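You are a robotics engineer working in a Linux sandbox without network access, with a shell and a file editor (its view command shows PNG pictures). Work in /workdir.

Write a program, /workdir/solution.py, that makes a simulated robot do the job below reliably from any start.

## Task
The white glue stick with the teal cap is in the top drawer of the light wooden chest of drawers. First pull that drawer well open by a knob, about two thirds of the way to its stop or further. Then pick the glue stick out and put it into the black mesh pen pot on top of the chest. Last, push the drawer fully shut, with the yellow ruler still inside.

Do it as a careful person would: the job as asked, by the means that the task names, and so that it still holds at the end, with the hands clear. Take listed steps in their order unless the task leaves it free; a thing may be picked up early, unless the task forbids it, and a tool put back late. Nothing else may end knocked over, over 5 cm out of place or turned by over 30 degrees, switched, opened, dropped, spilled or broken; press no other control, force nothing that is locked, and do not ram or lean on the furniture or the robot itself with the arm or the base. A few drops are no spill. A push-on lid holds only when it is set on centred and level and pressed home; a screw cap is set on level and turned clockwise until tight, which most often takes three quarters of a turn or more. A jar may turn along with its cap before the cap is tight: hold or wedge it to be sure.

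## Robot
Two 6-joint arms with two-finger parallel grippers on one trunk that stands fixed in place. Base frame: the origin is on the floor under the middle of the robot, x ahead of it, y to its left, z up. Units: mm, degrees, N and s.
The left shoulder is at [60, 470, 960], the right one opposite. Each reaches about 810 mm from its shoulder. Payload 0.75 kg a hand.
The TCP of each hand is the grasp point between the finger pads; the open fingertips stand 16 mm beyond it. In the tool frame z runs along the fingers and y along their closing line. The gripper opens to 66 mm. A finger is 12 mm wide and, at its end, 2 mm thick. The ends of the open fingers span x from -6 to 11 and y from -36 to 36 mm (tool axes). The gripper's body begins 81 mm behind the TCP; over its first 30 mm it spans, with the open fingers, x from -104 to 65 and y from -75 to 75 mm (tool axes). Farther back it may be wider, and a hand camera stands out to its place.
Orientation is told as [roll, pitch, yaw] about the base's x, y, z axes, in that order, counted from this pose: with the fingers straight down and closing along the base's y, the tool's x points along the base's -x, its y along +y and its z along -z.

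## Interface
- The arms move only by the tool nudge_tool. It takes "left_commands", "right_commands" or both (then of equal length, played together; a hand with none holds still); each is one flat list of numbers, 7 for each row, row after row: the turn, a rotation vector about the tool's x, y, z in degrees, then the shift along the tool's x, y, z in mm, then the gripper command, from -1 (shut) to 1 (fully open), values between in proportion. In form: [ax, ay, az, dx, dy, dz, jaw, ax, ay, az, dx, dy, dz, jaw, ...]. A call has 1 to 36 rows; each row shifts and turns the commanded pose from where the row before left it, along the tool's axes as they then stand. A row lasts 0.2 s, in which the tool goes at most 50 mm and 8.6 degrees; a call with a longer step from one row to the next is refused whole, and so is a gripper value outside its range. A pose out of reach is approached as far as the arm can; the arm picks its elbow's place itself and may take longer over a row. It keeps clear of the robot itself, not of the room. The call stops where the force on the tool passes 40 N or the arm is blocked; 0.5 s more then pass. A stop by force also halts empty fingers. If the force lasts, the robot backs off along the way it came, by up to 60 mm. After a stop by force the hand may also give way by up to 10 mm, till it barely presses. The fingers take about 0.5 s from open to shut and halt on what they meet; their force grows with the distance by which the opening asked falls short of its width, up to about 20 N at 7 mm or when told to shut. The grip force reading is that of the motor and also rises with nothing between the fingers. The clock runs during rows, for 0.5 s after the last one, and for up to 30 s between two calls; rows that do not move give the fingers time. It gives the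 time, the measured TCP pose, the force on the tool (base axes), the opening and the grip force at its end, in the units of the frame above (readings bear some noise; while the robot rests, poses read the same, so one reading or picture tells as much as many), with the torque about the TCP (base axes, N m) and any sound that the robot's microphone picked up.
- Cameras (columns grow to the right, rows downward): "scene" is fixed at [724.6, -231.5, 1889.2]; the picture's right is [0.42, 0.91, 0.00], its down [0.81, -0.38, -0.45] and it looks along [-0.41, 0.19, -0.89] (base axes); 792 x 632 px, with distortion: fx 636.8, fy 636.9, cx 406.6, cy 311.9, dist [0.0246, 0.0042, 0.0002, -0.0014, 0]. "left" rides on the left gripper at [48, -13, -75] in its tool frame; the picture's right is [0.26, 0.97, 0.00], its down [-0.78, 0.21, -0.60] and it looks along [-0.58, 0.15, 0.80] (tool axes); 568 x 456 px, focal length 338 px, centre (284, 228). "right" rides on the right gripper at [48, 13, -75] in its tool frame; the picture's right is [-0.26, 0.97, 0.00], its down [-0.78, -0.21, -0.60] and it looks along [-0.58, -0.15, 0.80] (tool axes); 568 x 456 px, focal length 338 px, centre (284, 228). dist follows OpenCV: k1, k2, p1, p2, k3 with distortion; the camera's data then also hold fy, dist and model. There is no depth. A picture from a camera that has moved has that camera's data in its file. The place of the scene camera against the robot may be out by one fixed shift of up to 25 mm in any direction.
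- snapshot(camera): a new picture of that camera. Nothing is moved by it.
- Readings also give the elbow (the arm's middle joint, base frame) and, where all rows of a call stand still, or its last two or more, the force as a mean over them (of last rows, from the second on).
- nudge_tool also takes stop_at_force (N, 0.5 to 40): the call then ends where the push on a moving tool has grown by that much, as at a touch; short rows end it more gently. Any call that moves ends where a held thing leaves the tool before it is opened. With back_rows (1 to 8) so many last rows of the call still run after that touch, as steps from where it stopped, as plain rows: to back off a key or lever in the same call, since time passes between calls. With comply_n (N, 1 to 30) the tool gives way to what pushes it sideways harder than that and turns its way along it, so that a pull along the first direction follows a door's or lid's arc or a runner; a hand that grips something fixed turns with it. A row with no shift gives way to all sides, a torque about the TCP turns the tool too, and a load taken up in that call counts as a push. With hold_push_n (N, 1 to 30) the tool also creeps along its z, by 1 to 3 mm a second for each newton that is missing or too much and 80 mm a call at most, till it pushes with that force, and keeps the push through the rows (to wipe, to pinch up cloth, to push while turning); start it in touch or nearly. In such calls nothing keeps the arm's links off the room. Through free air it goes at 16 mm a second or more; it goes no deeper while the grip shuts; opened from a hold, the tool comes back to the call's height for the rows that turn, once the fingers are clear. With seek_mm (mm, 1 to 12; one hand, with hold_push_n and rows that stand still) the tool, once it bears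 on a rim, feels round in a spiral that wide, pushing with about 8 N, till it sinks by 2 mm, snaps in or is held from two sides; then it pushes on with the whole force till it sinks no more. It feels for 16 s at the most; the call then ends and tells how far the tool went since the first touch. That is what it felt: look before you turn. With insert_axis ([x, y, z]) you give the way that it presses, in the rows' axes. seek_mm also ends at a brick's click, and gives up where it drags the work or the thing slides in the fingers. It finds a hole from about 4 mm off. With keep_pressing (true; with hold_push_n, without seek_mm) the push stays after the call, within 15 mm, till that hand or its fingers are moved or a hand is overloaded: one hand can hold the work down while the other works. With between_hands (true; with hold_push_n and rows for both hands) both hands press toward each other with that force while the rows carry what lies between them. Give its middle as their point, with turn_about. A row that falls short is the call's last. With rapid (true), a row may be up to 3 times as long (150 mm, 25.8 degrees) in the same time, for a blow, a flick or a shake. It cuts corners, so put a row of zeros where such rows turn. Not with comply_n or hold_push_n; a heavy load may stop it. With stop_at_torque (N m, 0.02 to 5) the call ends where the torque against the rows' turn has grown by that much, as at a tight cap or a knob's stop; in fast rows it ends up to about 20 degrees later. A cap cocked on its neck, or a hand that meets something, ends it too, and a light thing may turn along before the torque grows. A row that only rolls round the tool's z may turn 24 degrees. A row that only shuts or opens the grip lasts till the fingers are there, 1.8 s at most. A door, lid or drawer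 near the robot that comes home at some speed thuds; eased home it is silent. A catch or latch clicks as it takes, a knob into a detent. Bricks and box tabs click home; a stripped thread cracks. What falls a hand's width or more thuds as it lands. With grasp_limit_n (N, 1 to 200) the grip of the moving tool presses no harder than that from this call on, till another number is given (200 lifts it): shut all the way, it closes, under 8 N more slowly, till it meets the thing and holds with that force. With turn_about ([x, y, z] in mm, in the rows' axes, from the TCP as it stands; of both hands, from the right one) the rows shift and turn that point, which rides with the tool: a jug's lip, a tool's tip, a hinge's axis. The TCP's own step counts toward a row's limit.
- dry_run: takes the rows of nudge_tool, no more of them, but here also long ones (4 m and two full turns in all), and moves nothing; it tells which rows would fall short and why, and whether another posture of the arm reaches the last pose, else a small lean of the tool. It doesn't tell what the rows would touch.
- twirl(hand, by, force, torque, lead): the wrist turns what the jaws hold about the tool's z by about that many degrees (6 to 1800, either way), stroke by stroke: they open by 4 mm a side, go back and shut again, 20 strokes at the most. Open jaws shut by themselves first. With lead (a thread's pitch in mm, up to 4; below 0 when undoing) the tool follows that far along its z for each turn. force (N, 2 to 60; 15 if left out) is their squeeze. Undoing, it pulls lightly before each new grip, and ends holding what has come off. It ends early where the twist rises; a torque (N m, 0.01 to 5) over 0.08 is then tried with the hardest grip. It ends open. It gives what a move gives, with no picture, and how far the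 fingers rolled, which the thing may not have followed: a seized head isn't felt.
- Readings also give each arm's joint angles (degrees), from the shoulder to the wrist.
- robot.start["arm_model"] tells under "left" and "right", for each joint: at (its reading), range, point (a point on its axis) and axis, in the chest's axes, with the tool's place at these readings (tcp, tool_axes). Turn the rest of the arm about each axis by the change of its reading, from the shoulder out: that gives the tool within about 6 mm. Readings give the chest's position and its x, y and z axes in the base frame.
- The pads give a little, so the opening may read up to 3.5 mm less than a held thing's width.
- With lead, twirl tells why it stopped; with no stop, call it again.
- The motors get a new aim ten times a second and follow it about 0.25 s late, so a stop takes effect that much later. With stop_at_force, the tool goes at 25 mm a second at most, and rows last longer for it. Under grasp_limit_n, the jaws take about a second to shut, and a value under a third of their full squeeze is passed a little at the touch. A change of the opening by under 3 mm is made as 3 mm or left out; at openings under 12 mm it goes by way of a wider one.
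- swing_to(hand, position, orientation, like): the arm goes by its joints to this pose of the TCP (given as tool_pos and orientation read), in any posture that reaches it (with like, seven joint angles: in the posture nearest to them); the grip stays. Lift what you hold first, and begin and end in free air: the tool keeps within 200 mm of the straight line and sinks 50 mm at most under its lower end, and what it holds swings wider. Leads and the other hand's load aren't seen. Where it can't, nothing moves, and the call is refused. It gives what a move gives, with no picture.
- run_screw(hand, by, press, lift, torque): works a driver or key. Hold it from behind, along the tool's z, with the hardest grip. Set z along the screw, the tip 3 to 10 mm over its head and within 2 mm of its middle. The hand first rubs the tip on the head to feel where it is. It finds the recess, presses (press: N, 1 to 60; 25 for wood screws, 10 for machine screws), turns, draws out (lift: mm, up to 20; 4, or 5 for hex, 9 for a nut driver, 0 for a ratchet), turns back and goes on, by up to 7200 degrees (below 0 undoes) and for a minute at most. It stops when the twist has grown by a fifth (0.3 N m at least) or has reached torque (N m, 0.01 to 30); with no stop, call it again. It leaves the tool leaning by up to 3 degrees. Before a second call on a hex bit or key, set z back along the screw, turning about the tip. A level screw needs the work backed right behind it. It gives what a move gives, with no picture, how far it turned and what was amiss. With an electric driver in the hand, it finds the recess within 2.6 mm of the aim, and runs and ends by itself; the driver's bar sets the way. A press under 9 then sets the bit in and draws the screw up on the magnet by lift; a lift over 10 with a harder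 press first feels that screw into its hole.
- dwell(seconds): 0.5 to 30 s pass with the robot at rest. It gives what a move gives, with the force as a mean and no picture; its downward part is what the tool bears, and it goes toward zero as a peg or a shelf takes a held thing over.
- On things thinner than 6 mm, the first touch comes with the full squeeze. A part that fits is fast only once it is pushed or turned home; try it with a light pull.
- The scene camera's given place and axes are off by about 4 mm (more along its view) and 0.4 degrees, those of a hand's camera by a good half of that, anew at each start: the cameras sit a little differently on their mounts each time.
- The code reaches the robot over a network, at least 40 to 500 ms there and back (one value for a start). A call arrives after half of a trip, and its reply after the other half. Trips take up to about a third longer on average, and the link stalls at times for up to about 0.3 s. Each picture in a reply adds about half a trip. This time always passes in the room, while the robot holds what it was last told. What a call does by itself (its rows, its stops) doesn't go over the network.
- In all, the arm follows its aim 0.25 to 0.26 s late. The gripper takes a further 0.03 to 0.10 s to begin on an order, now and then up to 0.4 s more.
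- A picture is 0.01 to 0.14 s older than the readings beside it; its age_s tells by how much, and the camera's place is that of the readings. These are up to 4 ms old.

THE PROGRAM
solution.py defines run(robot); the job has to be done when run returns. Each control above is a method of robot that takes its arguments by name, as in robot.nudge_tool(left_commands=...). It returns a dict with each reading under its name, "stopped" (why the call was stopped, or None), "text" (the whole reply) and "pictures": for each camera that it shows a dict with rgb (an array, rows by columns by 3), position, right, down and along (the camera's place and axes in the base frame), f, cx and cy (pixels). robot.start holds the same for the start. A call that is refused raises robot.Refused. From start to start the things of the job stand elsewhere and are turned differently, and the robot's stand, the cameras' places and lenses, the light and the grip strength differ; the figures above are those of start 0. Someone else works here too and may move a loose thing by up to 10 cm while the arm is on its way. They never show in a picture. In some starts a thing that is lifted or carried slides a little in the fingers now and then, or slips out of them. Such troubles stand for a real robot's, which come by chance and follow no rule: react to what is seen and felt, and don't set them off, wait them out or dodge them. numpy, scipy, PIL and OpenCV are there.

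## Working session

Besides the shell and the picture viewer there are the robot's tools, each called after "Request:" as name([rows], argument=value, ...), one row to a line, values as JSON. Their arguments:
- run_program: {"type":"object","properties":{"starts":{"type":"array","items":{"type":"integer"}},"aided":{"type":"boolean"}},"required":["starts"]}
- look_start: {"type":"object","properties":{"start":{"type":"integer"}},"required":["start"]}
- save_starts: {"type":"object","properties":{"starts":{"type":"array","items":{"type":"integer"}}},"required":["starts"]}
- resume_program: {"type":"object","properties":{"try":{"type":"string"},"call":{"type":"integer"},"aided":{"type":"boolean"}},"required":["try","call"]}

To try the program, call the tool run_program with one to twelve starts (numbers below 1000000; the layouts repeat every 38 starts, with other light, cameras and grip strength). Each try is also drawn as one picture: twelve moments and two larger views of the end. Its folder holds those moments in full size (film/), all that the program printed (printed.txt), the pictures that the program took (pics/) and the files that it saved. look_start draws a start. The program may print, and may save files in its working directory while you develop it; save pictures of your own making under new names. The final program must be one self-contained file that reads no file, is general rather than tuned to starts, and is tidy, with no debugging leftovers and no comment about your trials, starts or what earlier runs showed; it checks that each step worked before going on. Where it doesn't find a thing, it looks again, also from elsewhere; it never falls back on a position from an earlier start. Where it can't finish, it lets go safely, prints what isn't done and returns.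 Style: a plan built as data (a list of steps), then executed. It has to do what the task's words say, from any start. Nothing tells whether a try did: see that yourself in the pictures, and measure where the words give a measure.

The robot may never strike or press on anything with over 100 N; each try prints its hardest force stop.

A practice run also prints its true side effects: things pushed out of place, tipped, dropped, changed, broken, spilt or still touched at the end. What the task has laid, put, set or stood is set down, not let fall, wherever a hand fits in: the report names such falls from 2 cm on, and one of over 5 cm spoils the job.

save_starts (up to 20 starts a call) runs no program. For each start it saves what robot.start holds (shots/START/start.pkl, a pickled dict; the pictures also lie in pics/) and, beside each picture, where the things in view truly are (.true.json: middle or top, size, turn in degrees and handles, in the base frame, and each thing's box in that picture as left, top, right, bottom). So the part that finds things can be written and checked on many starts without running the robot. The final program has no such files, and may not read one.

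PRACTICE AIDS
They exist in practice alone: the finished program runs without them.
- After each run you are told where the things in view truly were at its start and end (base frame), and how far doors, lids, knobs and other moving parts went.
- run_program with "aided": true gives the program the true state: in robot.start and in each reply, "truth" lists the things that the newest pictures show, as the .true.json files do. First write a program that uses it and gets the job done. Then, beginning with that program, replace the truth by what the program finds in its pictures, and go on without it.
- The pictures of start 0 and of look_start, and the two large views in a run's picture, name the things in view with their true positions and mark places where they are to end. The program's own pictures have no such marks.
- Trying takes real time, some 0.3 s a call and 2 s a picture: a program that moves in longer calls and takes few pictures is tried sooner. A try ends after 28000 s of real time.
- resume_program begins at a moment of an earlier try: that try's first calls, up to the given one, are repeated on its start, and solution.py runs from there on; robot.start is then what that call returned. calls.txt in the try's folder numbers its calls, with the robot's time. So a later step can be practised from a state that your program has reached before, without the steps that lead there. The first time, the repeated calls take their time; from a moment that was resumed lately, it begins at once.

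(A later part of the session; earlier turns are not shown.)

```bash
cd /workdir; cat src/20_vision.py
```

```text
# ---------------------------------------------------------------- cameras and pictures

class Camera:
    """A lens at a place; the rows of axes are the picture's right, its down and the line of sight."""

    def __init__(self, lens, place, axes):
        self.lens, self.place, self.axes = lens, place, axes

    @classmethod
    def of(cls, picture):
        left, _, right = np.linalg.svd(np.array([picture["right"], picture["down"], picture["along"]]))
        return cls(picture, np.array(picture["position"], float), left @ right)

    def nudged(self, change):
        """Turned by the first three numbers and shifted by the next three."""
        return Camera(self.lens, self.place + change[3:6], self.axes @ spin(change[:3]).T)

    def inside(self, origin, axes):
        """The same camera told in the frame that has this origin and these axes."""
        return Camera(self.lens, (self.place - origin) @ axes, self.axes @ axes)

    def outside(self, origin, axes):
        """The reverse of inside."""
        return Camera(self.lens, origin + axes @ self.place, self.axes @ axes.T)

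    def depth(self, points):
        return (points - self.place) @ self.axes[2]

    def project(self, points):
        local = (points - self.place) @ self.axes.T
        depth = np.maximum(local[..., 2], 1.0)
        x, y = np.clip(local[..., 0] / depth, -20, 20), np.clip(local[..., 1] / depth, -20, 20)
        lens = self.lens
        if lens.get("dist") is not None:
            k1, k2, p1, p2, k3 = lens["dist"]
            r2 = np.minimum(x * x + y * y, 1.5)
            gain = 1 + r2 * (k1 + r2 * (k2 + r2 * k3))
            x, y = (x * gain + 2 * p1 * x * y + p2 * (r2 + 2 * x * x),
                    y * gain + p1 * (r2 + 2 * y * y) + 2 * p2 * x * y)
        return np.stack([lens["f"] * x + lens["cx"], lens.get("fy", lens["f"]) * y + lens["cy"]], -1)

    def rays(self, pixels):
        """The ways in which pixels look, each 1 mm deep (the slight distortion is left out)."""
        flat = (np.asarray(pixels) - (self.lens["cx"], self.lens["cy"])) / self.lens["f"]
        return flat @ self.axes[:2] + self.axes[2]

    def on_level(self, pixels, height):
        rays = self.rays(pixels)
        return self.place + rays * (height - self.place[2]) / rays[..., 2:]


def sample(image, pixels, mode=cv2.INTER_LINEAR):
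    """The image at an array of pixels; zero outside it."""
    flat = pixels.reshape(-1, pixels.shape[-2], 2).astype(np.float32)
    values = cv2.remap(image, flat[..., 0], flat[..., 1], mode)
    return values.reshape(pixels.shape[:-1] + image.shape[2:])


class Picture:
    """A picture with its gradients of lightness and warmth, and the part that no finger covers."""

    DIRECTIONS = 12

    def __init__(self, rgb, free=None):
        self.colour = cv2.GaussianBlur(np.asarray(rgb, np.float32), (0, 0), 1.0)
        total = self.colour.sum(2) + 40
        self.lightness = np.log(total)
        self.warmth = (self.colour[..., 0] - self.colour[..., 2]) / total
        self.gradients = np.dstack([cv2.Sobel(plane, -1, dx, 1 - dx) / 8
                                    for plane in (self.lightness, 3 * self.warmth) for dx in (1, 0)])
        self.free = np.ones(total.shape, np.float32) if free is None else free

    @staticmethod
    def strength(gradients, normal):
        """How clear an edge across this normal is, from 0 to 1."""
        gx, gy, nx, ny = gradients[..., 0::2], gradients[..., 1::2], normal[..., :1], normal[..., 1:]
        excess = np.linalg.norm(gx * nx + gy * ny, axis=-1) - 2 * np.linalg.norm(gy * nx - gx * ny, axis=-1)
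        excess = np.maximum(excess - 0.006, 0)
        return excess / (excess + 0.03)

    def edge_maps(self):
        angles = np.arange(self.DIRECTIONS) * np.pi / self.DIRECTIONS
        normals = np.column_stack([np.cos(angles), np.sin(angles)]).astype(np.float32)
        return [cv2.GaussianBlur(self.strength(self.gradients, n) * self.free, (0, 0), 1.5) for n in normals]

    def nearest_edges(self, pixels, normals, reach):
        """For each pixel: how far along its normal the best edge lies, and how clear it is."""
        offsets = np.arange(-reach, reach + 0.1, 0.5)
        probes = pixels[:, None] + offsets[:, None] * normals[:, None]
        clear = self.strength(sample(self.gradients, probes), normals[:, None]) * sample(self.free, probes)
        peaks = np.zeros_like(clear)
        peaks[:, 1:-1] = clear[:, 1:-1] * (clear[:, 1:-1] >= clear[:, 2:]) * (clear[:, 1:-1] > clear[:, :-2])
        best = (peaks * np.exp(-0.5 * (offsets / (0.6 * reach)) ** 2)).argmax(1)
        return offsets[best], peaks[np.arange(len(pixels)), best]


class Belief:
    """Some numbers and their covariance."""

    def __init__(self, mean, cov):
        self.mean, self.cov = np.array(mean, float), np.array(cov, float)

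    @classmethod
    def around(cls, mean, spread):
        return cls(np.zeros(len(spread)) + mean, np.diag(np.square(spread)))

    def joined(self, mean, spread):
        """With further numbers that are independent of these."""
        both = Belief.around(np.append(self.mean, mean), np.append(0 * self.mean, spread))
        both.cov[:len(self.mean), :len(self.mean)] = self.cov
        return both

    def first(self, count):
        return Belief(self.mean[:count], self.cov[:count, :count])


class EdgeMatch:
    """Finds the numbers for which an outline lies on the edges in a picture.

    model(numbers) gives a camera and an outline. The result is in belief; score is about the number
    of outline points that lie on a clear edge.
    """

    def __init__(self, picture, model, prior, draws=3000, noise=3.0):
        self.picture, self.model, self.prior, self.noise = picture, model, prior, noise
        self.firmness = np.linalg.inv(prior.cov)
        starts = [prior.mean] + (self.guesses(draws) if draws else [])
        self.score, self.belief = max((self.refined(start) for start in starts), key=lambda found: found[0])

    def surprise(self, numbers):
        change = numbers - self.prior.mean
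        return 0.5 * ((change @ self.firmness) * change).sum(-1)

    def in_view(self, numbers, margin=0, spacing=7):
        """The outline's points that show, thinned out evenly, with their pixels and normals."""
        camera, outline = self.model(numbers)
        pixels = camera.project(outline.points)
        size = np.array(self.picture.free.shape[::-1])
        shown = np.flatnonzero((camera.depth(outline.points) > 20)
                               & ((pixels > -margin) & (pixels < size + margin)).all(1))
        shown = shown[~hidden(outline.points[shown], camera.place, outline.boxes)]
        chosen = shown[np.unique(pixels[shown] // spacing @ (1, 1000), return_index=True)[1]]
        along = unit(camera.project(outline.points[chosen] + 0.05 * outline.tangents[chosen]) - pixels[chosen] + 1e-9)
        return chosen, pixels[chosen], along[:, ::-1] * (-1, 1)

    def slopes(self, numbers, chosen, pixels):
        moved = [self.model(numbers + step) for step in 0.01 * np.eye(len(numbers))]
        return np.stack([camera.project(outline.points[chosen]) - pixels for camera, outline in moved], -1) / 0.01

    def guesses(self, draws, most=10):
        """A random search from coarse to fine; gives a few guesses that differ from one another."""
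        chosen, pixels, normals = self.in_view(self.prior.mean, margin=60, spacing=10)
        if len(chosen) < 8:
            return []
        slopes = self.slopes(self.prior.mean, chosen, pixels)
        direction = np.round(np.arctan2(normals[:, 1], normals[:, 0]) / np.pi * Picture.DIRECTIONS).astype(int)
        random, root = np.random.default_rng(0), np.linalg.cholesky(self.prior.cov)
        edge_maps, changes = self.picture.edge_maps(), np.zeros((draws // 30, len(root)))
        for spread, blur in ((1.0, 12), (0.3, 6), (0.12, 4)):
            changes = np.repeat(changes[:draws // 30], 30, 0)
            changes += spread * random.normal(size=changes.shape) @ root.T
            disc = cv2.getStructuringElement(cv2.MORPH_ELLIPSE, (blur + 1, blur + 1))
            maps = np.stack([np.pad(cv2.GaussianBlur(cv2.dilate(m, disc), (0, 0), blur / 2), 1) for m in edge_maps])
            at = np.round(pixels + 1 + np.einsum("pak,nk->npa", slopes, changes)).astype(int)
            at = np.clip(at, 0, np.array(maps.shape[:0:-1]) - 1)
            scores = maps[direction % Picture.DIRECTIONS, at[..., 1], at[..., 0]].sum(1)
            changes = changes[np.argsort(self.surprise(self.prior.mean + changes) - scores)]
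        across, kept = np.einsum("pak,pa->pk", slopes, normals), []
        for change in changes[:draws // 10]:
            if len(kept) < most and all(np.sqrt(np.mean((across @ (change - other)) ** 2)) > 3 for other in kept):
                kept.append(change)
        return [self.prior.mean + change for change in kept]

    def refined(self, numbers):
        for reach in (9, 6, 4, 3, 3):
            chosen, pixels, normals = self.in_view(numbers)
            if len(chosen) < 8:
                return -np.inf, self.prior
            offsets, clear = self.picture.nearest_edges(pixels, normals, reach)
            across = np.einsum("pak,pa->pk", self.slopes(numbers, chosen, pixels), normals)
            step = np.zeros(len(numbers))
            for _ in range(3):
                weights = clear / (1 + ((offsets - across @ step) * 3 / reach) ** 2) / self.noise ** 2
                firmness = across.T @ (across * weights[:, None]) + self.firmness
                step = np.linalg.solve(firmness, across.T @ (weights * offsets)
                                       - self.firmness @ (numbers - self.prior.mean))
            numbers = numbers + step
        misses = (offsets - across @ step) / 1.5
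        score = (clear * np.exp(-0.5 * misses ** 2) - 0.1 * sample(self.picture.free, pixels)).sum()
        return score - self.surprise(numbers), Belief(numbers, np.linalg.inv(firmness))


class View:
    """A picture with its camera in the chest's frame; sure tells whether the chest confirmed that camera."""

    def __init__(self, camera, picture, sure=True):
        self.camera, self.picture, self.sure = camera, picture, sure


def free_of_fingers(camera, width, load):
    """The part of a hand camera's picture that fingers and load leave free; all is in the tool frame."""
    covered = np.zeros(camera.lens["rgb"].shape[:2], np.uint8)
    finger = np.vstack([finger_section(z, width) for z in (TIP_Z, -32, -48, -58)])
    bodies = [finger, finger * (1, -1, 1)]
    if load is not None:
        bodies.append(stick_contour(camera.place, load))
    for corners in bodies:
        cv2.fillConvexPoly(covered, cv2.convexHull(camera.project(corners).astype(np.int32)), 1)
    return 1 - cv2.dilate(covered, np.ones((13, 13), np.uint8)).astype(np.float32)


# ---------------------------------------------------------------- finding things

def yellowness(picture):
    """How much yellower each pixel is than the grey things in the picture."""
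    red, green, blue = np.moveaxis(picture.colour + 15, -1, 0)
    yellow = np.log(red * green / blue ** 2)
    return yellow - np.float32(np.percentile(yellow, 30))


def chest_guesses(camera, picture):
    """Rough places (x, y, heading) where the chest would cover the wood in a picture from the base frame."""
    height, width = picture.free.shape
    pixels = np.mgrid[5:width:14, 5:height:14].T
    yellow, free = sample(cv2.blur(yellowness(picture), (7, 7)), pixels).ravel(), sample(picture.free, pixels).ravel()
    ends = camera.place + 4000 * camera.rays(pixels.reshape(-1, 2))
    body = np.array([[(TOP_BACK, -TOP_HALF, SEAM_HEIGHTS[-1]), (TOP_FRONT, TOP_HALF, TOP_Z)]])
    random, found = np.random.default_rng(0), []
    for least_yellow, heading in itertools.product((0.13, 0.22, 0.33), (100, 140, 180, 220, 260)):
        worth = (np.clip((yellow - least_yellow) / 0.08 + 0.5, 0, 1) - 0.4) * free

        def cover(place):
            origin, axes = chest_frame(place)
            facing_robot = origin @ axes[:, 0] < 0
            return facing_robot * worth[hidden((ends - origin) @ axes, (camera.place - origin) @ axes, body)].sum()

        places = np.array([(650.0, 0, heading)])
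        for scale in (1, 0.3, 0.15, 0.08, 0.04, 0.02):
            tried = places[random.integers(len(places), size=200)] + scale * random.normal(0, (250, 450, 12), (200, 3))
            places = np.array(sorted([*places, *tried], key=cover, reverse=True)[:6])
        if all(np.abs(places[0] - other).max() > 12 for other in found):
            found.append(places[0])
    return found



def find_pot(view):
    """Where the pot stands on the chest's top, or None. Its floor and its rim are dark, the wood round it is light."""
    camera, picture = view.camera, view.picture
    spots = np.mgrid[TOP_BACK + 30:TOP_FRONT - 20:6, 30 - TOP_HALF:TOP_HALF - 30:6, :1].reshape(3, -1).T[:, None]

    def on_ring(image, radius, height):
        points = spots + circle(height * UP, UP, radius, 16)
        return sample(image * picture.free, camera.project(points)) * (camera.depth(points) > 20)

    wood = on_ring(picture.lightness, 0, TOP_Z)[on_ring(1, 0, TOP_Z) > 0.99]
    if not len(wood) or camera.place[2] < POT_RIM:
        return None
    dark = np.clip((np.percentile(wood, 70) - picture.lightness - 0.7) / 0.5, -0.5, 0.5).astype(np.float32)
    likely = (on_ring(dark, 18, POT_FLOOR) + on_ring(dark, 34, POT_FLOOR) - on_ring(dark, POT_RADIUS + 10, TOP_Z)
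              + on_ring(cv2.dilate(dark, np.ones((5, 5))), POT_RADIUS - 2, POT_RIM)).mean(1)
    matches = []
    while len(matches) < 3 and likely.max() > 0.3:
        spot = spots[likely.argmax(), 0]
        matches.append(EdgeMatch(picture, lambda centre: (camera, pot_outline(centre)),
                                 Belief.around(spot[:2], [6, 6]), 600, noise=1.5))
        likely[np.linalg.norm(spots[:, 0] - spot, axis=1) < 20] = 0
    for match in sorted(matches, key=lambda match: -match.score):
        if match.score > max(15, 0.4 * len(match.in_view(match.belief.mean)[0])):
            return match.belief.mean
    return None


class TealPatch:
    """A patch of the cap's colour in a view, against which places of the stick are tried."""

    def __init__(self, view, cool, box, middle):
        low, size = box[:2], box[2:4]
        self.view, self.middle, self.step = view, middle, max(1.0, size.max() / 25)
        rim = 4 + 0.6 * size.max()
        self.pixels = np.stack(np.meshgrid(*map(np.arange, low - rim, low + size + rim, [self.step] * 2)), -1).reshape(-1, 2)
        cool, self.free = sample(cool, self.pixels), sample(view.picture.free, self.pixels)
        around, peak = np.clip(np.median(cool), -0.25, 0.1), np.percentile(cool[cool > 0.1], 85)
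        self.teal = np.clip(((cool - around) / (peak - around) - 0.15) / 0.3, 0, 1) * self.free

    @classmethod
    def all_in(cls, view):
        red, green, blue = np.moveaxis(np.log(view.picture.colour + 12), -1, 0)
        cool = np.minimum(green, blue) - red - 0.5 * np.abs(green - blue)
        count, labels, boxes, middles = cv2.connectedComponentsWithStats(np.uint8(cool * view.picture.free > 0.2))
        strong = np.bincount(labels[cool * view.picture.free > 0.29], minlength=count)
        return [cls(view, cool, boxes[k], middles[k]) for k in np.argsort(-strong)[:3] if strong[k] >= 12]

    def cover(self, stick):
        """For each pixel, from 0 to 1: whether this stick's cap would cover it."""
        camera, ways = self.view.camera, circle(np.zeros(3), UP, 1, 32)[:, :2].T
        reach = (camera.project(stick_contour(camera.place, stick, CAP_LENGTH)) @ ways).max(0)
        return np.clip(0.5 - (self.pixels @ ways - reach).max(1) / (2 * self.step), 0, 1)

    def fit(self, stick_at, numbers, spread, boxes=()):
        """The numbers for which stick_at(numbers) covers the patch best, and how well, from 0 to 1."""
        camera, start = self.view.camera, np.array(numbers)
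        for _ in range(2):
            cap = stick_at(numbers)[0] + CAP_LENGTH / 2 * unit(np.diff(stick_at(numbers), axis=0)[0])
            points = camera.place + (camera.depth(cap) - STICK_RADIUS) * camera.rays(self.pixels)
            shown = self.free * ~hidden(points, camera.place, boxes)
            numbers = least_squares(lambda x: np.append(shown * (self.cover(stick_at(x)) - self.teal), (x - start) / spread),
                                    numbers, x_scale=spread, xtol=1e-4, max_nfev=25).x
        cover = shown * self.cover(stick_at(numbers))
        return numbers, np.minimum(cover, self.teal).sum() / np.maximum(cover, self.teal * (self.teal > 0.4)).sum()


def stick_guesses(view, opening):
    """Ways in which the stick may stand or lie, in the drawer or on the top, each with how well it fits the view."""
    camera, boxes, guesses = view.camera, chest_boxes(opening), []
    floors = [(BOX_FLOOR, (BOX_BACK + opening, -BOX_HALF), (FACE_BACK + opening, BOX_HALF)),
              (TOP_Z, (TOP_BACK, -TOP_HALF), (TOP_FRONT, TOP_HALF))]
    for patch, (level, low, high) in itertools.product(TealPatch.all_in(view), floors):
        def spot_at(height):
            spot = camera.on_level(patch.middle, level + height)
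            return [spot[:2]] if camera.depth(spot) > 20 and (low < spot[:2]).all() and (spot[:2] < high).all() else []

        for spot in spot_at(STICK_LENGTH - CAP_LENGTH / 2) or spot_at(STICK_LENGTH):
            spot, quality = patch.fit(lambda x: standing_stick(x, level), spot, [40, 40], boxes)
            guesses.append((quality, standing_stick(spot, level)))
        for spot in spot_at(STICK_RADIUS):
            numbers, quality = max((patch.fit(lambda x: lying_stick(x, level), [*spot, heading], [40, 40, 90], boxes)
                                    for heading in (0, 60, 120)), key=lambda fit: fit[1])

            def model(x):
                return camera, Outline.of([stick_contour(camera.place, lying_stick(x, level))], boxes)

            body = max((EdgeMatch(view.picture, model, Belief.around(numbers + (0, 0, turn), [1, 1, 6]), 300, noise=1.5)
                        for turn in (0, 180)), key=lambda match: match.score)
            guesses.append((quality, lying_stick(body.belief.mean, level)))
    return guesses
```

```bash
cd /workdir; cat src/30_arm.py
```

```text
# ---------------------------------------------------------------- the arms

class Linkage:
    """The geometry of one arm in the base frame. A pose is a place and the tool's axes."""

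    UPPER, FORE, HAND, BEND = 305.9, 300.0, 199.7, 11.31
    LOW, HIGH = np.array([-92, -98, 24, -168, 12, -168]), np.array([92, 66, 165, 168, 120, 168])

    def __init__(self, side):
        mirror = -1 if side == "left" else 1
        self.signs = np.array([mirror, 1, 1, mirror, 1, mirror])
        self.shoulder = np.array([60.0, -470.0 * mirror, 960.0])

    def chain(self, joints):
        """Elbow, wrist and tool axes."""
        q = np.moveaxis(joints * self.signs, -1, 0)
        waist = about(2, q[0])
        elbow = self.shoulder + self.UPPER * (waist @ about(1, q[1] + self.BEND))[..., 2]
        forearm = waist @ about(1, q[1] + q[2])
        return elbow, elbow + self.FORE * forearm[..., 2], forearm @ about(2, q[3]) @ about(1, q[4]) @ about(2, q[5])

    def pose(self, joints):
        _, wrist, axes = self.chain(joints)
        return wrist + self.HAND * axes[..., 2], axes

    def solve(self, place, axes):
        """The joints for a pose; one that is too far off gives a straight elbow, which has no slack."""
        def angle(a, b, opposite):
            return np.degrees(np.arccos(np.clip((a * a + b * b - opposite ** 2) / (2 * a * b), -1, 1)))

        def bearing(y, x):
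            return np.degrees(np.arctan2(y, x))

        x, y, z = np.moveaxis(place - self.HAND * axes[..., 2] - self.shoulder, -1, 0)
        reach, waist = np.sqrt(x * x + y * y + z * z), bearing(y, x)
        lift = bearing(np.hypot(x, y), z) - angle(reach, self.UPPER, self.FORE) - self.BEND
        elbow = 180 - angle(self.UPPER, self.FORE, reach) + self.BEND
        wrist = np.swapaxes(about(2, waist) @ about(1, lift + elbow), -1, -2) @ axes
        return self.signs * np.stack([waist, lift, elbow, bearing(wrist[..., 1, 2], wrist[..., 0, 2]),
                                      np.degrees(np.arccos(np.clip(wrist[..., 2, 2], -1, 1))),
                                      bearing(wrist[..., 2, 1], -wrist[..., 2, 0])], -1)

    def slack(self, joints):
        """Degrees that are left to the nearest end of a joint's useful range."""
        return np.minimum(joints - self.LOW, self.HIGH - joints).min(-1)

    def between(self, start, end, pace):
        """Joints from start to end, without the first, with the tool going at most pace mm a step."""
        place, axes = self.pose(np.linspace(start, end, 11))
        shift = np.linalg.norm(np.diff(place, axis=0), axis=1).max()
        turn = max(np.linalg.norm(spin_of(np.swapaxes(axes[:-1], 1, 2) @ axes[1:]), axis=1).max(),
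                   np.abs(end - start).max() / 10)
        return np.linspace(start, end, 2 + int(10 * max(shift, 5 * turn) / pace))[1:]


class Room:
    """What is known about the chest and the things; gap tells how far points are from all that."""

    ROBOT = np.array([PLATE, [(-60, 370, 835), (140, 570, 1000)], [(-60, -570, 835), (140, -370, 1000)],
                      [(-260, -600, 835), (-120, 600, 2000)]])

    def __init__(self):
        self.origin, self.axes = np.zeros(3), np.eye(3)
        self.opening, self.opening_spread = 0.0, 1.0
        self.pot, self.stick = None, None

    def from_base(self, points):
        return (points - self.origin) @ self.axes

    def to_base(self, points):
        return self.origin + points @ self.axes.T

    def note_opening(self, opening, spread):
        self.opening, self.opening_spread = float(np.clip(opening, 0, DRAWER_TRAVEL)), max(spread, 1.0)

    def kept_clear(self, opening):
        """Boxes that the arms stay out of: other things stand on the back of the top, tall ones farthest back."""
        behind_pot = 0 if self.pot is None else self.pot[0] - POT_RADIUS - 10
        boxes = [[(TOP_BACK, -TOP_HALF - 20, TOP_Z), (min(-160, behind_pot), TOP_HALF, 1330)],
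                 [(TOP_BACK, -TOP_HALF, TOP_Z), (-100, TOP_HALF, 965)]]
        if self.stick is None:
            boxes.append([(BOX_BACK, -BOX_HALF, BOX_FLOOR), (FACE_BACK + opening, BOX_HALF, BOX_RIM)])
        return np.array(boxes)

    def gap(self, points, opening, ignore):
        boxes = [*chest_boxes(opening), *self.kept_clear(opening)]
        for centre in knob_centres(opening)[2 if "knob" in ignore else 0:4]:
            boxes.append(centre + [(FACE_U, -KNOB_RADIUS, -KNOB_RADIUS), (8, KNOB_RADIUS, KNOB_RADIUS)])
        in_base = self.to_base(points)
        gaps = [box_distance(points, box) for box in boxes] + [box_distance(in_base, box) for box in self.ROBOT]
        if self.pot is not None:
            from_wall = np.linalg.norm(points[..., :2] - self.pot, axis=-1) - POT_RADIUS + 1
            gaps.append(np.hypot(from_wall, np.maximum(points[..., 2] - POT_RIM, 0)) - 1)
        if self.stick is not None and "stick" not in ignore:
            gaps.append(segment_distance(points, *np.linspace(*self.stick, 17)[[1, -2]]) - STICK_RADIUS)
        return np.min(gaps, 0)


class Arm:
    """One arm. Joints are as read; poses are where the hand truly is, in the chest's frame.

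    The belief holds the errors of the six joints and of the chest's place.
    """

    SPREAD = [1.2, 0.8, 0.8, 3.0, 2.0, 3.0, 10.0, 10.0, 4.0]
    HOME = np.array([0.0, -19.3, 90.8, 0, 108.9, 0])
    # How far each joint's command runs ahead before the joint's friction gives.
    PLAY = np.array([0.15, 1.0, 0.4, 0.2, 0.25, 0.15])

    def __init__(self, robot, side, room):
        self.robot, self.side, self.room, self.linkage = robot, side, room, Linkage(side)
        self.belief, self.other = Belief.around(0, self.SPREAD), None
        self.jaw, self.load, self.strain = 1.0, None, np.zeros(6)
        self.read(robot.start)
        self.aim = self.joints_at_look = self.joints
        self.told_mount = Camera.of(robot.start["pictures"][side]).inside(*self.linkage.pose(self.joints))
        self.mount_change, self.mount_score = np.zeros(6), 0

    # Where the arm is.

    def read(self, reply):
        roll, pitch, yaw = reply[f"{self.side}_orientation"]
        axes = about(2, yaw) @ about(1, pitch) @ about(0, roll) @ np.diag([-1, 1, -1])
        self.joints = self.linkage.solve(np.array(reply[f"{self.side}_tool_pos"]), axes)
        self.width = reply[f"{self.side}_grip_width"]

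    def pose(self, joints=None, errors=None):
        joints = self.joints if joints is None else joints
        errors = self.belief.mean if errors is None else errors
        place, axes = self.linkage.pose(joints + errors[:6])
        return self.room.from_base(place) + errors[6:9], self.room.axes.T @ axes

    def solve(self, place, axes):
        errors = self.belief.mean
        return self.linkage.solve(self.room.to_base(place - errors[6:]), self.room.axes @ axes) - errors[:6]

    def spheres(self, joints, width, ignore=()):
        """Centres and radii of spheres that cover the hand, its load and the arm."""
        place, axes = self.pose(joints)
        elbow, wrist, _ = self.linkage.chain(joints + self.belief.mean[:6])
        links = [wrist + share * (elbow - wrist) for share in (0.2, 0.4, 0.6, 0.8, 1)]
        links += [elbow + share * (self.linkage.shoulder - elbow) for share in (0.2, 0.4)]
        local, radii = hand_spheres(width)
        load = [] if self.load is None or "load" in ignore else list(np.linspace(*self.load, 9)[1:-1])
        local = np.vstack([local, *load])
        centres = np.concatenate([place[..., None, :] + local @ np.swapaxes(axes, -1, -2),
                                  self.room.from_base(np.stack(links, -2)) + self.belief.mean[6:]], -2)
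        return centres, np.concatenate([radii, [STICK_RADIUS] * len(load), [45.0] * len(links)])

    def clearance(self, joints, width=None, opening=None, ignore=(), other_joints=None):
        """For each posture: the least gap to the room, the other arm and its own forearm."""
        centres, radii = self.spheres(joints, self.width if width is None else width, ignore)
        gaps = self.room.gap(centres, self.room.opening if opening is None else opening, ignore) - radii
        others, other_radii = self.other.spheres(self.other.joints if other_joints is None else other_joints, JAW_MAX)
        for centre in (*others[-7:], others[0], *others[other_radii >= 30][:7:2]):
            gaps = np.minimum(gaps, np.linalg.norm(centres - centre, axis=-1) - radii - 100)
        body = (radii > STICK_RADIUS) & (radii < 25)
        forearm = segment_distance(centres[..., body, :], centres[..., -7:-6, :], centres[..., -3:-2, :])
        return np.minimum(gaps.min(-1), 3 * (forearm - radii[body] - 25).min(-1))

    def ease(self, pose, width, opening=None, ignore=()):
        """For many poses: the lesser of slack and clearance, with the other arm at home. It must be above 0."""
        joints = self.solve(*pose)
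        ease = self.linkage.slack(joints)
        reached = ease > 0
        if reached.any():
            ease[reached] = np.minimum(ease[reached], self.clearance(joints[reached], width, opening, ignore, self.HOME))
        return ease

    def faded(self, joints):
        """The belief as it holds for another posture than that of the last look."""
        fade = 0.01 + min(0.12, np.abs(joints - self.joints_at_look).max() / 500)
        return Belief(self.belief.mean, (1 - fade) * self.belief.cov + fade * np.diag(np.square(self.SPREAD)))

    def doubt(self, joints):
        """How far the hand is likely to be from where it is thought to be, in this posture."""
        steps = np.linalg.cholesky(self.faded(joints).cov).T
        moved = [self.pose(joints, self.belief.mean + step)[0] for step in steps]
        return np.linalg.norm(moved - self.pose(joints)[0], 2)

    def margin(self, joints):
        """The gap to keep in free moves to this posture."""
        return np.clip(2 * self.doubt(joints), 14, 40)

    # Seeing.

    def mount(self):
        return self.told_mount.nudged(self.mount_change)

    def calibrate_mount(self, raw):
        """The open fingers in a picture tell how the camera truly sits on the hand."""
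        fingers = finger_outline()
        match = EdgeMatch(Picture(raw["rgb"]), lambda change: (self.told_mount.nudged(change), fingers),
                          Belief.around(0, [0.2] * 3 + [2.0] * 3), 900, noise=1.5)
        if match.score > self.mount_score:
            self.mount_change, self.mount_score = match.belief.mean, match.score

    def look(self, raw=None):
        """Corrects the belief and the drawer's opening by a picture, a new one unless it is given."""
        raw = raw or self.robot.snapshot(camera=self.side)["pictures"][self.side]
        if self.width > JAW_MAX - 2:
            self.calibrate_mount(raw)
        match, fresh = self.match(raw, self.faded(self.joints)), self.match(raw, Belief.around(0, self.SPREAD))
        if fresh.score > 1.3 * match.score + 10:
            match = fresh
        sure = match.score > GOOD_MATCH
        if sure:
            self.belief, self.joints_at_look = match.belief.first(9), self.joints
            self.room.note_opening(match.belief.mean[9], np.sqrt(match.belief.cov[9, 9]))
        return View(match.model(np.append(self.belief.mean, 0))[0], match.picture, sure)

    def match(self, raw, belief):
        """Matches the chest to one of this hand's pictures."""
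        told, mount = Camera.of(raw), self.mount()
        axes = told.axes.T @ self.told_mount.axes
        joints = self.linkage.solve(told.place - axes @ self.told_mount.place, axes)
        chest = ChestOutline(mount.outside(*self.pose(joints)).place, self.room.opening)
        return EdgeMatch(Picture(raw["rgb"], free_of_fingers(mount, self.width, self.load)),
                         lambda numbers: (mount.outside(*self.pose(joints, numbers)), chest.at(numbers[9])),
                         belief.joined([self.room.opening], [self.room.opening_spread]))

    # Moving.

    def send(self, path, **options):
        """Commands these joints, a row each. Tells whether the rows ran to their end."""
        for first in range(0, len(path), 36):
            aims = np.vstack([self.aim, path[first:first + 36]])
            places, axes = self.linkage.pose(aims)
            back = np.swapaxes(axes[:-1], 1, 2)
            rows = np.column_stack([spin_of(back @ axes[1:]), turned(back, np.diff(places, axis=0)),
                                    np.full(len(back), self.jaw)])
            reply = self.robot.nudge_tool(**{f"{self.side}_commands": rows.ravel().tolist()}, **options)
            self.read(reply)
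            if reply["stopped"]:
                self.aim, self.strain = self.joints, np.zeros(6)
                return False
            self.aim, self.strain = aims[-1], self.strains(aims, 1)[-1]
        return True

    def strains(self, path, gain):
        """How much of each joint's play is taken up along a path whose steps count gain times."""
        return np.array(list(itertools.accumulate(
            gain * np.diff(path, axis=0), lambda strain, step: np.clip(strain + step, -self.PLAY, self.PLAY),
            initial=self.strain)))[1:]

    def grip(self, width, **options):
        self.jaw = 2 * width / JAW_MAX - 1
        self.send(np.tile(self.aim, (4, 1)), **options)

    def relax(self):
        """Takes the command back to where the arm is, so that it presses on nothing."""
        self.send(self.linkage.between(self.aim, self.joints, 10))

    def slide(self, place, axes, pace=10, within=np.inf):
        """Goes straight to a pose, and makes up for what the joints lag till it is within so far of it."""
        for _ in range(4):
            start = self.pose()
            length = max(np.linalg.norm(place - start[0]), 5 * np.linalg.norm(spin_of(start[1].T @ axes)))
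            path = np.vstack([self.joints, self.solve(*straight(start, (place, axes), 2 + int(length / pace)))])
            if self.linkage.slack(path[1:]).min() < -4 or np.abs(np.diff(path, axis=0)).max() > 20:
                raise Failure("a straight move is out of reach")
            sag = self.aim - self.joints - self.strain
            if not self.send(path[1:] + sag + self.strains(path, self.PLAY / 0.15)):
                raise Failure("the hand met something")
            if np.linalg.norm(self.pose()[0] - place) < within:
                return
        if np.linalg.norm(self.pose()[0] - place) > within + 5:
            raise Failure("the hand did not get to its goal")

    def withdraw(self):
        """Takes the hand out of a tight place along the straight line that keeps clearest."""
        place, axes = self.pose()
        ways = combinations((0, 1, 2), (0, 1, 2), (-1, 0, 1), (-1, 0, 1)) @ [-axes[:, 2], UP, OUT / 2, SIDEWAYS / 2]
        lengths = np.arange(5, 151, 5)
        places = place + lengths[:, None] * unit(ways[np.linalg.norm(ways, axis=1) > 0.9])[:, None]
        joints = self.solve(places, axes)
        reached = (self.linkage.slack(joints) > min(0, self.linkage.slack(self.joints) - 1)).cumprod(1)
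        reached *= (np.abs(np.diff(joints, axis=1, prepend=joints[:, :1])).max(2) < 6).cumprod(1)
        gaps = self.clearance(joints)
        worth = np.minimum(gaps, 45) - np.cumsum(np.maximum(8 - gaps, 0) ** 2, 1) / 4 - lengths / 20
        if reached.any() and self.clearance(self.joints) < 40:
            self.slide(places.reshape(-1, 3)[np.where(reached, worth, -np.inf).argmax()], axes)

    def route(self, goal):
        """Stations on a way to these joints that keeps clear of everything, or None."""
        margin = self.margin(goal)
        need = min(margin, self.clearance(np.array([self.joints, goal])).min() - 1)
        random = np.random.default_rng(0)
        vias = random.dirichlet([0.6] * 3, 150) @ [self.joints, goal, self.HOME]
        vias += random.normal((0, -8, 0, 0, 0, 0), (10, 12, 12, 10, 10, 10), vias.shape)
        vias = vias[(self.linkage.slack(vias) > 0) & (self.clearance(vias) > margin)][:60]
        stations = np.vstack([self.joints, goal, vias])
        lengths = np.linalg.norm((stations[:, None] - stations) * (1, 1, 1, 0.4, 0.4, 0.2), axis=-1) + 10
        cleared = set()
        for _ in range(300):
            before, way = dijkstra(lengths, indices=1, return_predecessors=True)[1], [0]
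            while before[way[-1]] >= 0:
                way.append(before[way[-1]])
            for leg in sorted(set(zip(way, way[1:])) - cleared):
                if self.clearance(self.linkage.between(*stations[list(leg)], 12)).min() < need:
                    lengths[leg], lengths[leg[::-1]] = 0, 0
                    break
                cleared.add(leg)
            else:
                return stations[way[1:]] if way[-1] == 1 else None
        return None

    def travel(self, goal, pace=28):
        """Goes to these joints through free air."""
        stations = self.route(goal)
        if stations is None:
            raise Failure("there is no free way for the arm")
        for station in stations:
            if not self.send(self.linkage.between(self.aim, station, pace)):
                raise Failure("the arm met something")
        if np.linalg.norm(self.pose()[0] - self.pose(goal)[0]) > 45:
            raise Failure("the arm did not get to its goal")
```

```bash
cd /workdir; cat src/35_plans.py; cat src/40_job.py; cat src/90_run.py; cat devlog.py
```

```text
# ---------------------------------------------------------------- choosing how to hold things

KNOB_IN_HAND, STICK_IN_HAND = np.array([2.5, 0.0, 1.0]), np.array([2.5, 0.0, 4.0])
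STAND_OFF, PICK_WIDTHS, RELEASE_WIDTH = 80.0, (52.0, 41.0, 34.0), 36.0
# How far the command may have to run ahead of the soft arm before the drawer follows.
ARM_GIVE = 25.0


def backed(pose, distance):
    """A pose drawn back along the fingers."""
    return pose[0] - distance * pose[1][..., 2], pose[1]


def knob_pose(knob, opening, axes):
    return knob_centres(opening)[knob] - axes @ KNOB_IN_HAND, axes


def plan_stroke(arms, start, goal):
    """The arm, knob and tool axes that take the drawer nearest to an opening in one go, and how far that is."""
    openings = np.linspace(start, goal, 2 + int(abs(goal - start) / 15))
    lead = np.sign(goal - start) * ARM_GIVE
    roll, lean = combinations(range(0, 360, 10), range(-55, 56, 5)).T
    closing = about(0, roll)[..., 1]
    all_axes = hand_axes(closing, spin(lean[:, None] * closing) @ -OUT)
    options = []
    for arm, knob in itertools.product(arms, (0, 1)):
        def ease(axes, opening):
            hold = knob_pose(knob, opening, axes)
            return np.min([arm.ease(backed(hold, back), JAW_MAX, opening, ["knob", "stick"]) for back in (0, STAND_OFF)], 0)

        least, left = ease(all_axes, start), np.arange(len(all_axes))
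        for opening in openings[1:]:
            left = left[least[left] > 0]
            pulling = arm.linkage.slack(arm.solve(*knob_pose(knob, opening + lead, all_axes[left])))
            least[left] = np.min([least[left], ease(all_axes[left], opening), 3 + pulling], 0)
            left = left[least[left] > 0]
            if not len(left):
                break
            worth = np.minimum(least[left], 3) * 5 - np.abs(lean[left]) * 0.4
            options.append((abs(opening - start) / 2 + 40 * (opening == goal) + worth.max() - arm.doubt(arm.joints),
                            arm, knob, all_axes[left[worth.argmax()]], opening))
    if not options:
        raise Failure("no knob can be reached")
    return max(options, key=lambda option: option[0])[1:]


def comfort(ease):
    """What so much room is worth to a plan, from 0 down; without room it is impossible."""
    return np.where(ease > 0, -0.25 * np.maximum(12 - ease, 0) ** 2, -np.inf)


def upright(load, heading, lean, foot):
    """Poses in which a load has its foot at a place and leans by so much; above 0, toward the hand."""
    along = load[1] - load[0]
    angle = np.degrees(np.arctan2(-along[0], along[2]))
    closing = about(2, heading)[..., 1]
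    axes = hand_axes(closing, spin((angle + np.copysign(1, angle) * lean)[..., None] * closing) @ -UP)
    return foot - axes @ load[1], axes


def plan_into_pot(arm, load, pot):
    """The best way to take a load over the pot's rim and down to just above its floor: its worth and its poses."""
    heading, lean, fall, shift = combinations(range(0, 360, 10), range(-10, 21, 5), (5, 10, 15, 22, 36), (-8, 0, 8, 16)).T
    away = upright(load, heading, lean + 30, 0)[1][..., 2] * (1, 1, 0)
    foot = np.array([*pot, POT_FLOOR]) + np.outer(fall, UP) + shift[:, None] * unit(away)
    at_rim = shift - (POT_RIM - POT_FLOOR - fall) * np.tan(np.radians(lean))
    over = np.array([*pot, POT_RIM + 25])

    def way(chosen):
        return [upright(load, heading[chosen], np.minimum(lean[chosen] + 15, 25), over),
                upright(load, heading[chosen], lean[chosen], foot[chosen])]

    worth = comfort(POT_RADIUS - 2 - STICK_RADIUS - np.maximum(np.abs(shift), np.abs(at_rim)) - 3)
    worth += comfort(arm.linkage.slack(arm.solve(*way(...)[0]))) - 0.5 * fall - np.maximum(fall - 15, 0) - 0.1 * np.abs(lean)
    left = np.flatnonzero(np.isfinite(worth))
    worth[left] += comfort(arm.ease(way(left)[1], RELEASE_WIDTH, ignore=["load", "stick"]))
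    return worth.max(), way(worth.argmax())


def plan_onto_floor(arm, load, spot):
    """The best way to stand a load on the drawer's floor: its worth and its poses."""
    heading = np.arange(0.0, 360, 10)
    way = [upright(load, heading, 0 * heading, np.array([*spot, BOX_FLOOR + height])) for height in (60, 2)]
    worth = comfort(np.min([arm.ease(pose, PICK_WIDTHS[0], ignore=["load", "stick"]) for pose in way], 0))
    return worth.max(), [(places[worth.argmax()], axes[worth.argmax()]) for places, axes in way]


class Grasp:
    """A pinch across the stick, so deep below the top of its cap and at this angle to its axis.

    The fingers come open to this width, from the side that has most room.
    """

    def __init__(self, arm, width, depth, angle, stick):
        self.arm, self.width, self.depth = arm, width, depth
        along = unit(stick[1] - stick[0])
        closing = circle(np.zeros(3), along, 1, 72)
        self.axes = hand_axes(closing, spin(angle * closing) @ along)
        ease = np.min([arm.ease(backed(self.pose(stick), back), width, ignore=["stick"]) for back in (0, 35, STAND_OFF)], 0)
        worth = comfort(ease) - 0.02 * np.abs(arm.solve(*self.pose(stick)) - arm.HOME).max(1)
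        self.axes = self.axes[worth.argmax()]
        self.worth = worth.max() - 0.1 * depth - 0.05 * abs(angle) - 0.03 * (PICK_WIDTHS[0] - width) ** 2
        self.load = (stick - self.pose(stick)[0]) @ self.axes

    def pose(self, stick):
        return stick[0] + self.depth * unit(stick[1] - stick[0]) - self.axes @ STICK_IN_HAND, self.axes


def grasps_of(arms, stick):
    """The grasps that there is room for, from the best one down."""
    grasps = [Grasp(*choice, stick) for choice in itertools.product(arms, PICK_WIDTHS, (13, 25, 50), range(-80, 81, 5))]
    return sorted((grasp for grasp in grasps if np.isfinite(grasp.worth)), key=lambda grasp: -grasp.worth)


def best_grasp(grasps, worth_after):
    """The grasp that is best together with what follows it, and the worth of both."""
    best, most = None, -np.inf
    for grasp in grasps:
        if grasp.worth > most and (worth := grasp.worth + worth_after(grasp)) > most:
            best, most = grasp, worth
    return best, most
# ---------------------------------------------------------------- the job

KNOB_IN_HAND = np.array([2.5, 0.0, 1.0])
STAND_OFF = 80.0
# How far the command may have to run ahead of the soft arm before the drawer follows.
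ARM_GIVE = 25.0


def knob_holds():
    """Tool axes that pinch a knob across its axis, and how far each leans from that axis."""
    roll, lean = np.mgrid[0:360:10, -55:56:5].reshape(2, -1)
    closing = about(0, roll)[..., 1]
    return hand_axes(closing, spin(lean[:, None] * closing) @ -OUT), np.abs(lean)


def knob_pose(knob, opening, axes):
    return knob_centres(opening)[knob] - axes @ KNOB_IN_HAND, axes


def backed(pose, distance):
    """A pose drawn back along the fingers."""
    return pose[0] - distance * pose[1][..., 2], pose[1]


def holds(arm, radius):
    """Whether the fingers are as far apart as on a round thing of this radius."""
    return -7 < arm.width - 2 * radius < 3


class Job:
    """The steps of the task, and the checks that go with them."""

    def __init__(self, robot):
        self.robot, self.room = robot, Room()
        self.arms = [Arm(robot, side, self.room) for side in ("left", "right")]
        self.arms[0].other, self.arms[1].other = self.arms[::-1]
        self.scene_belief = None

    # Finding the chest.

    def arms_in(self, camera, shape):
        """The part of a scene picture that the arms leave free."""
        covered = np.zeros(shape[:2], np.uint8)
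        for arm in self.arms:
            centres, radii = arm.spheres(arm.joints, arm.width)
            sizes = (radii + arm.margin(arm.joints) / 2) * camera.lens["f"] / camera.depth(centres)
            for pixel, size in zip(camera.project(centres).astype(int).tolist(), sizes):
                cv2.circle(covered, pixel, int(np.clip(size, 1, 500)), 1, -1)
        return 1 - covered.astype(np.float32)

    def find_chest(self, pictures):
        """Places the chest by the scene picture; the hands' pictures decide between the likely places."""
        told, room = Camera.of(pictures["scene"]), self.room
        room.origin, room.axes = np.zeros(3), np.eye(3)
        picture = Picture(told.lens["rgb"], self.arms_in(told, told.lens["rgb"].shape))
        plate = plate_outline(told.place)
        mounted = EdgeMatch(picture, lambda change: (told.nudged(change), plate), Belief.around(0, [0.3] * 3 + [11] * 3))
        matches = []
        for guess in chest_guesses(told.nudged(mounted.belief.mean), picture):
            shut = ChestOutline(told.inside(*chest_frame(guess)).place, 0).at(0)
            matches.append(EdgeMatch(picture, lambda x: (told.nudged(x).inside(*chest_frame(x[6:])), shut),
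                                     mounted.belief.joined(guess, [15, 15, 2])))
        for arm in self.arms:
            arm.calibrate_mount(pictures[arm.side])
        ranked = []
        for match in sorted(matches, key=lambda match: -match.score):
            place = match.belief.mean[6:]
            if len(ranked) < 4 and all(np.abs(place - other.belief.mean[6:]).max() > 8 for _, other in ranked):
                room.origin, room.axes = chest_frame(place)
                seen = [arm.match(pictures[arm.side], arm.belief)[0].score for arm in self.arms]
                ranked.append((match.score + np.maximum(seen, 0).sum(), match))
        score, match = max(ranked, key=lambda entry: entry[0])
        room.origin, room.axes = chest_frame(match.belief.mean[6:])
        self.scene_belief = match.belief
        if score < 4 * GOOD_MATCH:
            raise Failure("the chest of drawers was not found")
        for arm in self.arms:
            arm.look(pictures[arm.side])

    def park(self, arm):
        if np.abs(arm.joints - arm.HOME).max() > 5:
            arm.travel(arm.HOME)

    # The drawer.

    def widest_opening(self):
        """How far the drawer can go before it meets the robot."""
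        openings = np.arange(1, DRAWER_TRAVEL + 1)
        edge = line((FACE_U, -FACE_HALF, PLATE[0, 2]), (FACE_U, FACE_HALF, PLATE[0, 2]))
        gaps = box_distance(self.room.to_base(edge + openings[:, None, None] * OUT), PLATE).min(1)
        return float(np.cumprod(gaps > 0).sum())

    def plan_stroke(self, goal):
        """The arm, knob and hold that take the drawer nearest to this opening in one go, and how far."""
        start = self.room.opening
        openings = np.linspace(start, goal, 2 + int(abs(goal - start) / 15))
        lead = np.sign(goal - start) * ARM_GIVE
        all_axes, lean = knob_holds()
        options = []
        for arm, knob in itertools.product(self.arms, (0, 1)):
            def ease(axes, opening):
                hold = knob_pose(knob, opening, axes)
                return np.min([arm.ease(backed(hold, back), JAW_MAX, opening, ["knob", "stick"])
                               for back in (0, STAND_OFF)], 0)

            least, left = ease(all_axes, start), np.arange(len(all_axes))
            for opening in openings[1:]:
                left = left[least[left] > 0]
                pulling = arm.linkage.slack(arm.solve(*knob_pose(knob, opening + lead, all_axes[left])))
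                least[left] = np.min([least[left], ease(all_axes[left], opening), 5 + pulling], 0)
                left = left[least[left] > 0]
                if not len(left):
                    break
                worth = np.minimum(least[left], 3) * 5 - lean[left] * 0.4
                options.append((abs(opening - start) / 2 + 40 * (opening == goal) + worth.max() - arm.doubt(arm.joints),
                                arm, knob, all_axes[left[worth.argmax()]], opening))
        if not options:
            raise Failure("no knob can be reached")
        return max(options, key=lambda option: option[0])[1:]

    def grip_knob(self, arm, knob, axes):
        def hold(back):
            return backed(knob_pose(knob, self.room.opening, axes), back)

        self.park(arm.other)
        arm.grip(JAW_MAX)
        if arm.doubt(arm.solve(*hold(STAND_OFF))) > 14:
            self.view_of(arm, knob_centres(self.room.opening)[knob], 300)
        arm.travel(arm.solve(*hold(STAND_OFF)))
        for back, within in ((35, 3), (0, 1.5)):
            if not arm.look().sure:
                raise Failure("the hand's camera does not show the chest")
            arm.slide(*hold(back), pace=8, within=within)
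        arm.grip(0)
        if not holds(arm, KNOB_RADIUS):
            raise Failure("the fingers missed the knob")

    def drag(self, arm, goal, to_stop):
        """Moves the held drawer to an opening, or till the knob slips; with to_stop, gently on till it stops."""
        room, way = self.room, np.sign(goal - self.room.opening)
        offset, stalled = arm.pose()[0][0] - room.opening, 0

        def advance(step, pace, **options):
            place, axes = arm.pose(arm.aim)
            path = arm.solve(*straight((place, axes), (place + way * step * OUT, axes), 1 + int(step / pace)))
            went = arm.send(path, **options)
            if not holds(arm, KNOB_RADIUS):
                room.opening_spread = 25.0
                raise Failure("the knob slipped out of the fingers")
            moved = arm.pose()[0][0] - offset - room.opening
            room.opening += moved
            room.opening_spread = np.hypot(room.opening_spread, 0.03 * moved)
            return way * moved, went

        while (left := way * (goal - room.opening)) > (10 if to_stop else 2) and stalled < 2 * ARM_GIVE:
            step = np.clip(left - 15, 6, 60) if stalled < ARM_GIVE else 6
            moved, went = advance(step, 7 if step > 20 else 2)
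            stalled = stalled + step - moved + 15 * (not went) if moved < 0.6 * step else 0
        for _ in range(5 if to_stop and left < 15 else 0):
            moved, went = advance(18, 1.5, stop_at_force=12)
            if not went and way * (goal - room.opening) < 5 or moved < 2:
                break

    def let_go(self, arm, back=STAND_OFF):
        arm.relax()
        arm.grip(JAW_MAX)
        arm.slide(*backed(arm.pose(), back))

    def stroke(self, goal):
        arm, knob, axes, reach = self.plan_stroke(goal)
        self.grip_knob(arm, knob, axes)
        self.drag(arm, reach, to_stop=reach in (0, self.widest_opening()))
        self.let_go(arm)
        arm.look()

    # Looking around.

    def view_of(self, arm, target, distance, turn=0):
        """Takes the hand's camera to where it sees a point from about this far, and looks."""
        heading, tilt, roll = np.mgrid[0:360:15, 0:76:15, -60:61:30].reshape(3, -1)
        axes = about(2, heading) @ about(1, -tilt) @ about(2, roll) @ np.diag([-1, 1, -1])
        mount = arm.mount()
        eye = target - distance * axes @ unit(mount.axes[2] - 0.25 * mount.axes[1])
        pose = eye - axes @ mount.place, axes
        joints = arm.solve(*pose)
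        fit = (arm.ease(pose, arm.width) > 5) & ~hidden(np.tile(target, (len(eye), 1)), eye, chest_boxes(self.room.opening))
        fit[fit] = arm.clearance(joints[fit]) > arm.margin(arm.joints) + 10
        if not fit.any():
            raise Failure("there is no place to look from")
        cost = np.linalg.norm((joints - arm.joints) * (1, 1, 1, 0.5, 0.5, 0.5), axis=1) + 3 * np.abs(
            np.degrees(np.arcsin(unit(eye - target)[:, 2])) - 50)
        arm.travel(joints[np.where(fit, cost, np.inf).argmin()])
        return arm.look()
def run(robot):
    job = Job(robot)
    room = job.room
    job.find_chest(robot.start["pictures"])
    wide = job.widest_opening()
    def scene():
        r = robot.snapshot(camera='scene')
        LOG.append(dict(side='scene', n=robot.n, raw=slim(r['pictures']['scene']), truth=r['truth'], room=state(room), scene=job.scene_belief.mean))
        return {t['name']: t for t in r['truth']}
    for _ in range(4):
        if room.opening < wide - 10:
            try: job.stroke(wide)
            except Failure as e:
                print('FAIL', e)
                for arm in job.arms:
                    if arm.jaw < 1: job.let_go(arm)
    for arm in job.arms: job.park(arm)
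    things = scene()
    arm = job.arms[int(room.origin[1] < -300)]
    for v in (-200, 50, 250):
        if 'glue stick' not in things:
            try: job.view_of(arm, np.array([-90, v, 800]), 400)
            except Failure as e: print('FAIL', e)
            things.update({t['name']: t for t in robot.truth})
    h = np.array(things['top chest drawer']['handles']); u = unit(np.array(things['top chest drawer']['axis'])); o = h.mean(0) * (1, 1, 0)
    for k, t in things.items():
        if k in ('glue stick', 'ruler'): print('THING', k, (np.array(t['centre']) - o) @ np.column_stack([u, np.cross(UP, u), UP]), t['tilt'])
    print('OPENED', things['top chest drawer']['now'], 'of', wide, 'est', room.opening)
# ---- development logging
import pickle, time, traceback, copy
np.set_printoptions(suppress=True, linewidth=220, precision=1)
LOG = []
TRACE = []
_print = print
def trace(*a): TRACE.append(' '.join(str(x) for x in a))
def print(*a, **k): trace('PRINT', *a); _print(*a, **k)
class Spy:
    def __init__(s, r): s.r = r; s.start = r.start; s.truth = r.start.get('truth') or []; s.n = 0
    def nudge_tool(s, **k):
        r = s.r.nudge_tool(**k); s.n += 1; s.last = r
        if r['stopped']: trace('   STOPPED', r['stopped'])
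        return r
    def dwell(s, **k): s.n += 1; return s.r.dwell(**k)
    def snapshot(s, **k):
        r = s.r.snapshot(**k); s.n += 1; s.truth = r.get('truth') or []; s.raw = r['pictures'][k['camera']]; return r
def tr(arm_or_job, name):
    for t in arm_or_job.robot.truth:
        if t['name'] == name: return t
def slim(raw): return {k: v for k, v in raw.items() if k != 'rgb'}
def state(room): return {k: (v if not hasattr(v, '__dict__') else dict(v.__dict__)) for k, v in room.__dict__.items()}
_look, _send, _match = Arm.look, Arm.send, Arm.match
def look(self, raw=None):
    before = dict(side=self.side, belief=(self.belief.mean.copy(), self.belief.cov.copy()), room=state(self.room), width=self.width, load=self.load.copy(), joints=self.joints.copy(), at_look=self.joints_at_look.copy())
    p0 = self.pose(); self.scores = []
    v = _look(self, raw); p1 = self.pose(); d = tr(self, 'top chest drawer')
    LOG.append(dict(before, n=self.robot.n, raw=slim(raw or self.robot.raw), mount=self.mount_change.copy(), told=(self.told_mount.place, self.told_mount.axes), cam=(v.camera.place, v.camera.axes), after=self.belief.mean.copy(), opening=self.room.opening, truth=self.robot.truth, sure=v.sure))
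    trace(f'  #{self.robot.n} look {self.side} scores {np.round(self.scores)} err {self.belief.mean} t {self.room.opening:.1f}+-{self.room.opening_spread:.1f} true {d and d["now"]} jump {p1[0]-p0[0]} at {p1[0]} mount {self.mount_change[3:]} {self.mount_score:.0f}')
    return v
def match(self, raw, b):
    m = _match(self, raw, b); self.__dict__.setdefault('scores', []).append(m[0].score); return m
def send(self, path, **k):
    ok = _send(self, path, **k); r = self.robot.last; p = self.pose()
    trace(f'  #{self.robot.n} {self.side[0]} {len(path)} at {p[0]} lag {self.pose(self.aim)[0]-p[0]} q {self.joints.round().astype(int)} F {np.array(r[self.side+"_force"])@self.room.axes} w {self.width} {r[self.side+"_gripper_force"]} T {r["time"]}')
    return ok
Arm.look, Arm.send, Arm.match = look, send, match
def traced(name):
    f = getattr(Job, name)
    def g(self, *a, **k):
        short = lambda x: [getattr(y, 'side', y) if not (isinstance(y, np.ndarray) and y.ndim == 2) else y[:, 2] for y in x if not isinstance(y, dict)]
        t0 = time.process_time(); trace('>', name, short(a))
        r = f(self, *a, **k)
        if r is not None or time.process_time() - t0 > 3: trace('<', name, str(short(r) if isinstance(r, tuple) else r).replace('\n', '')[:300], f'cpu {time.process_time()-t0:.1f}')
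        return r
    setattr(Job, name, g)
for name in [n for n in Job.__dict__ if n[0] != '_' and callable(Job.__dict__[n]) and n not in ('arms_in',)]: traced(name)
_run = run
def run(robot):
    spy = Spy(robot)
    try: _run(spy)
    except BaseException: print(traceback.format_exc())
    open('trace.txt', 'w').write('\n'.join(TRACE) + '\n')
    pickle.dump(LOG, open('log.pkl', 'wb'))
```

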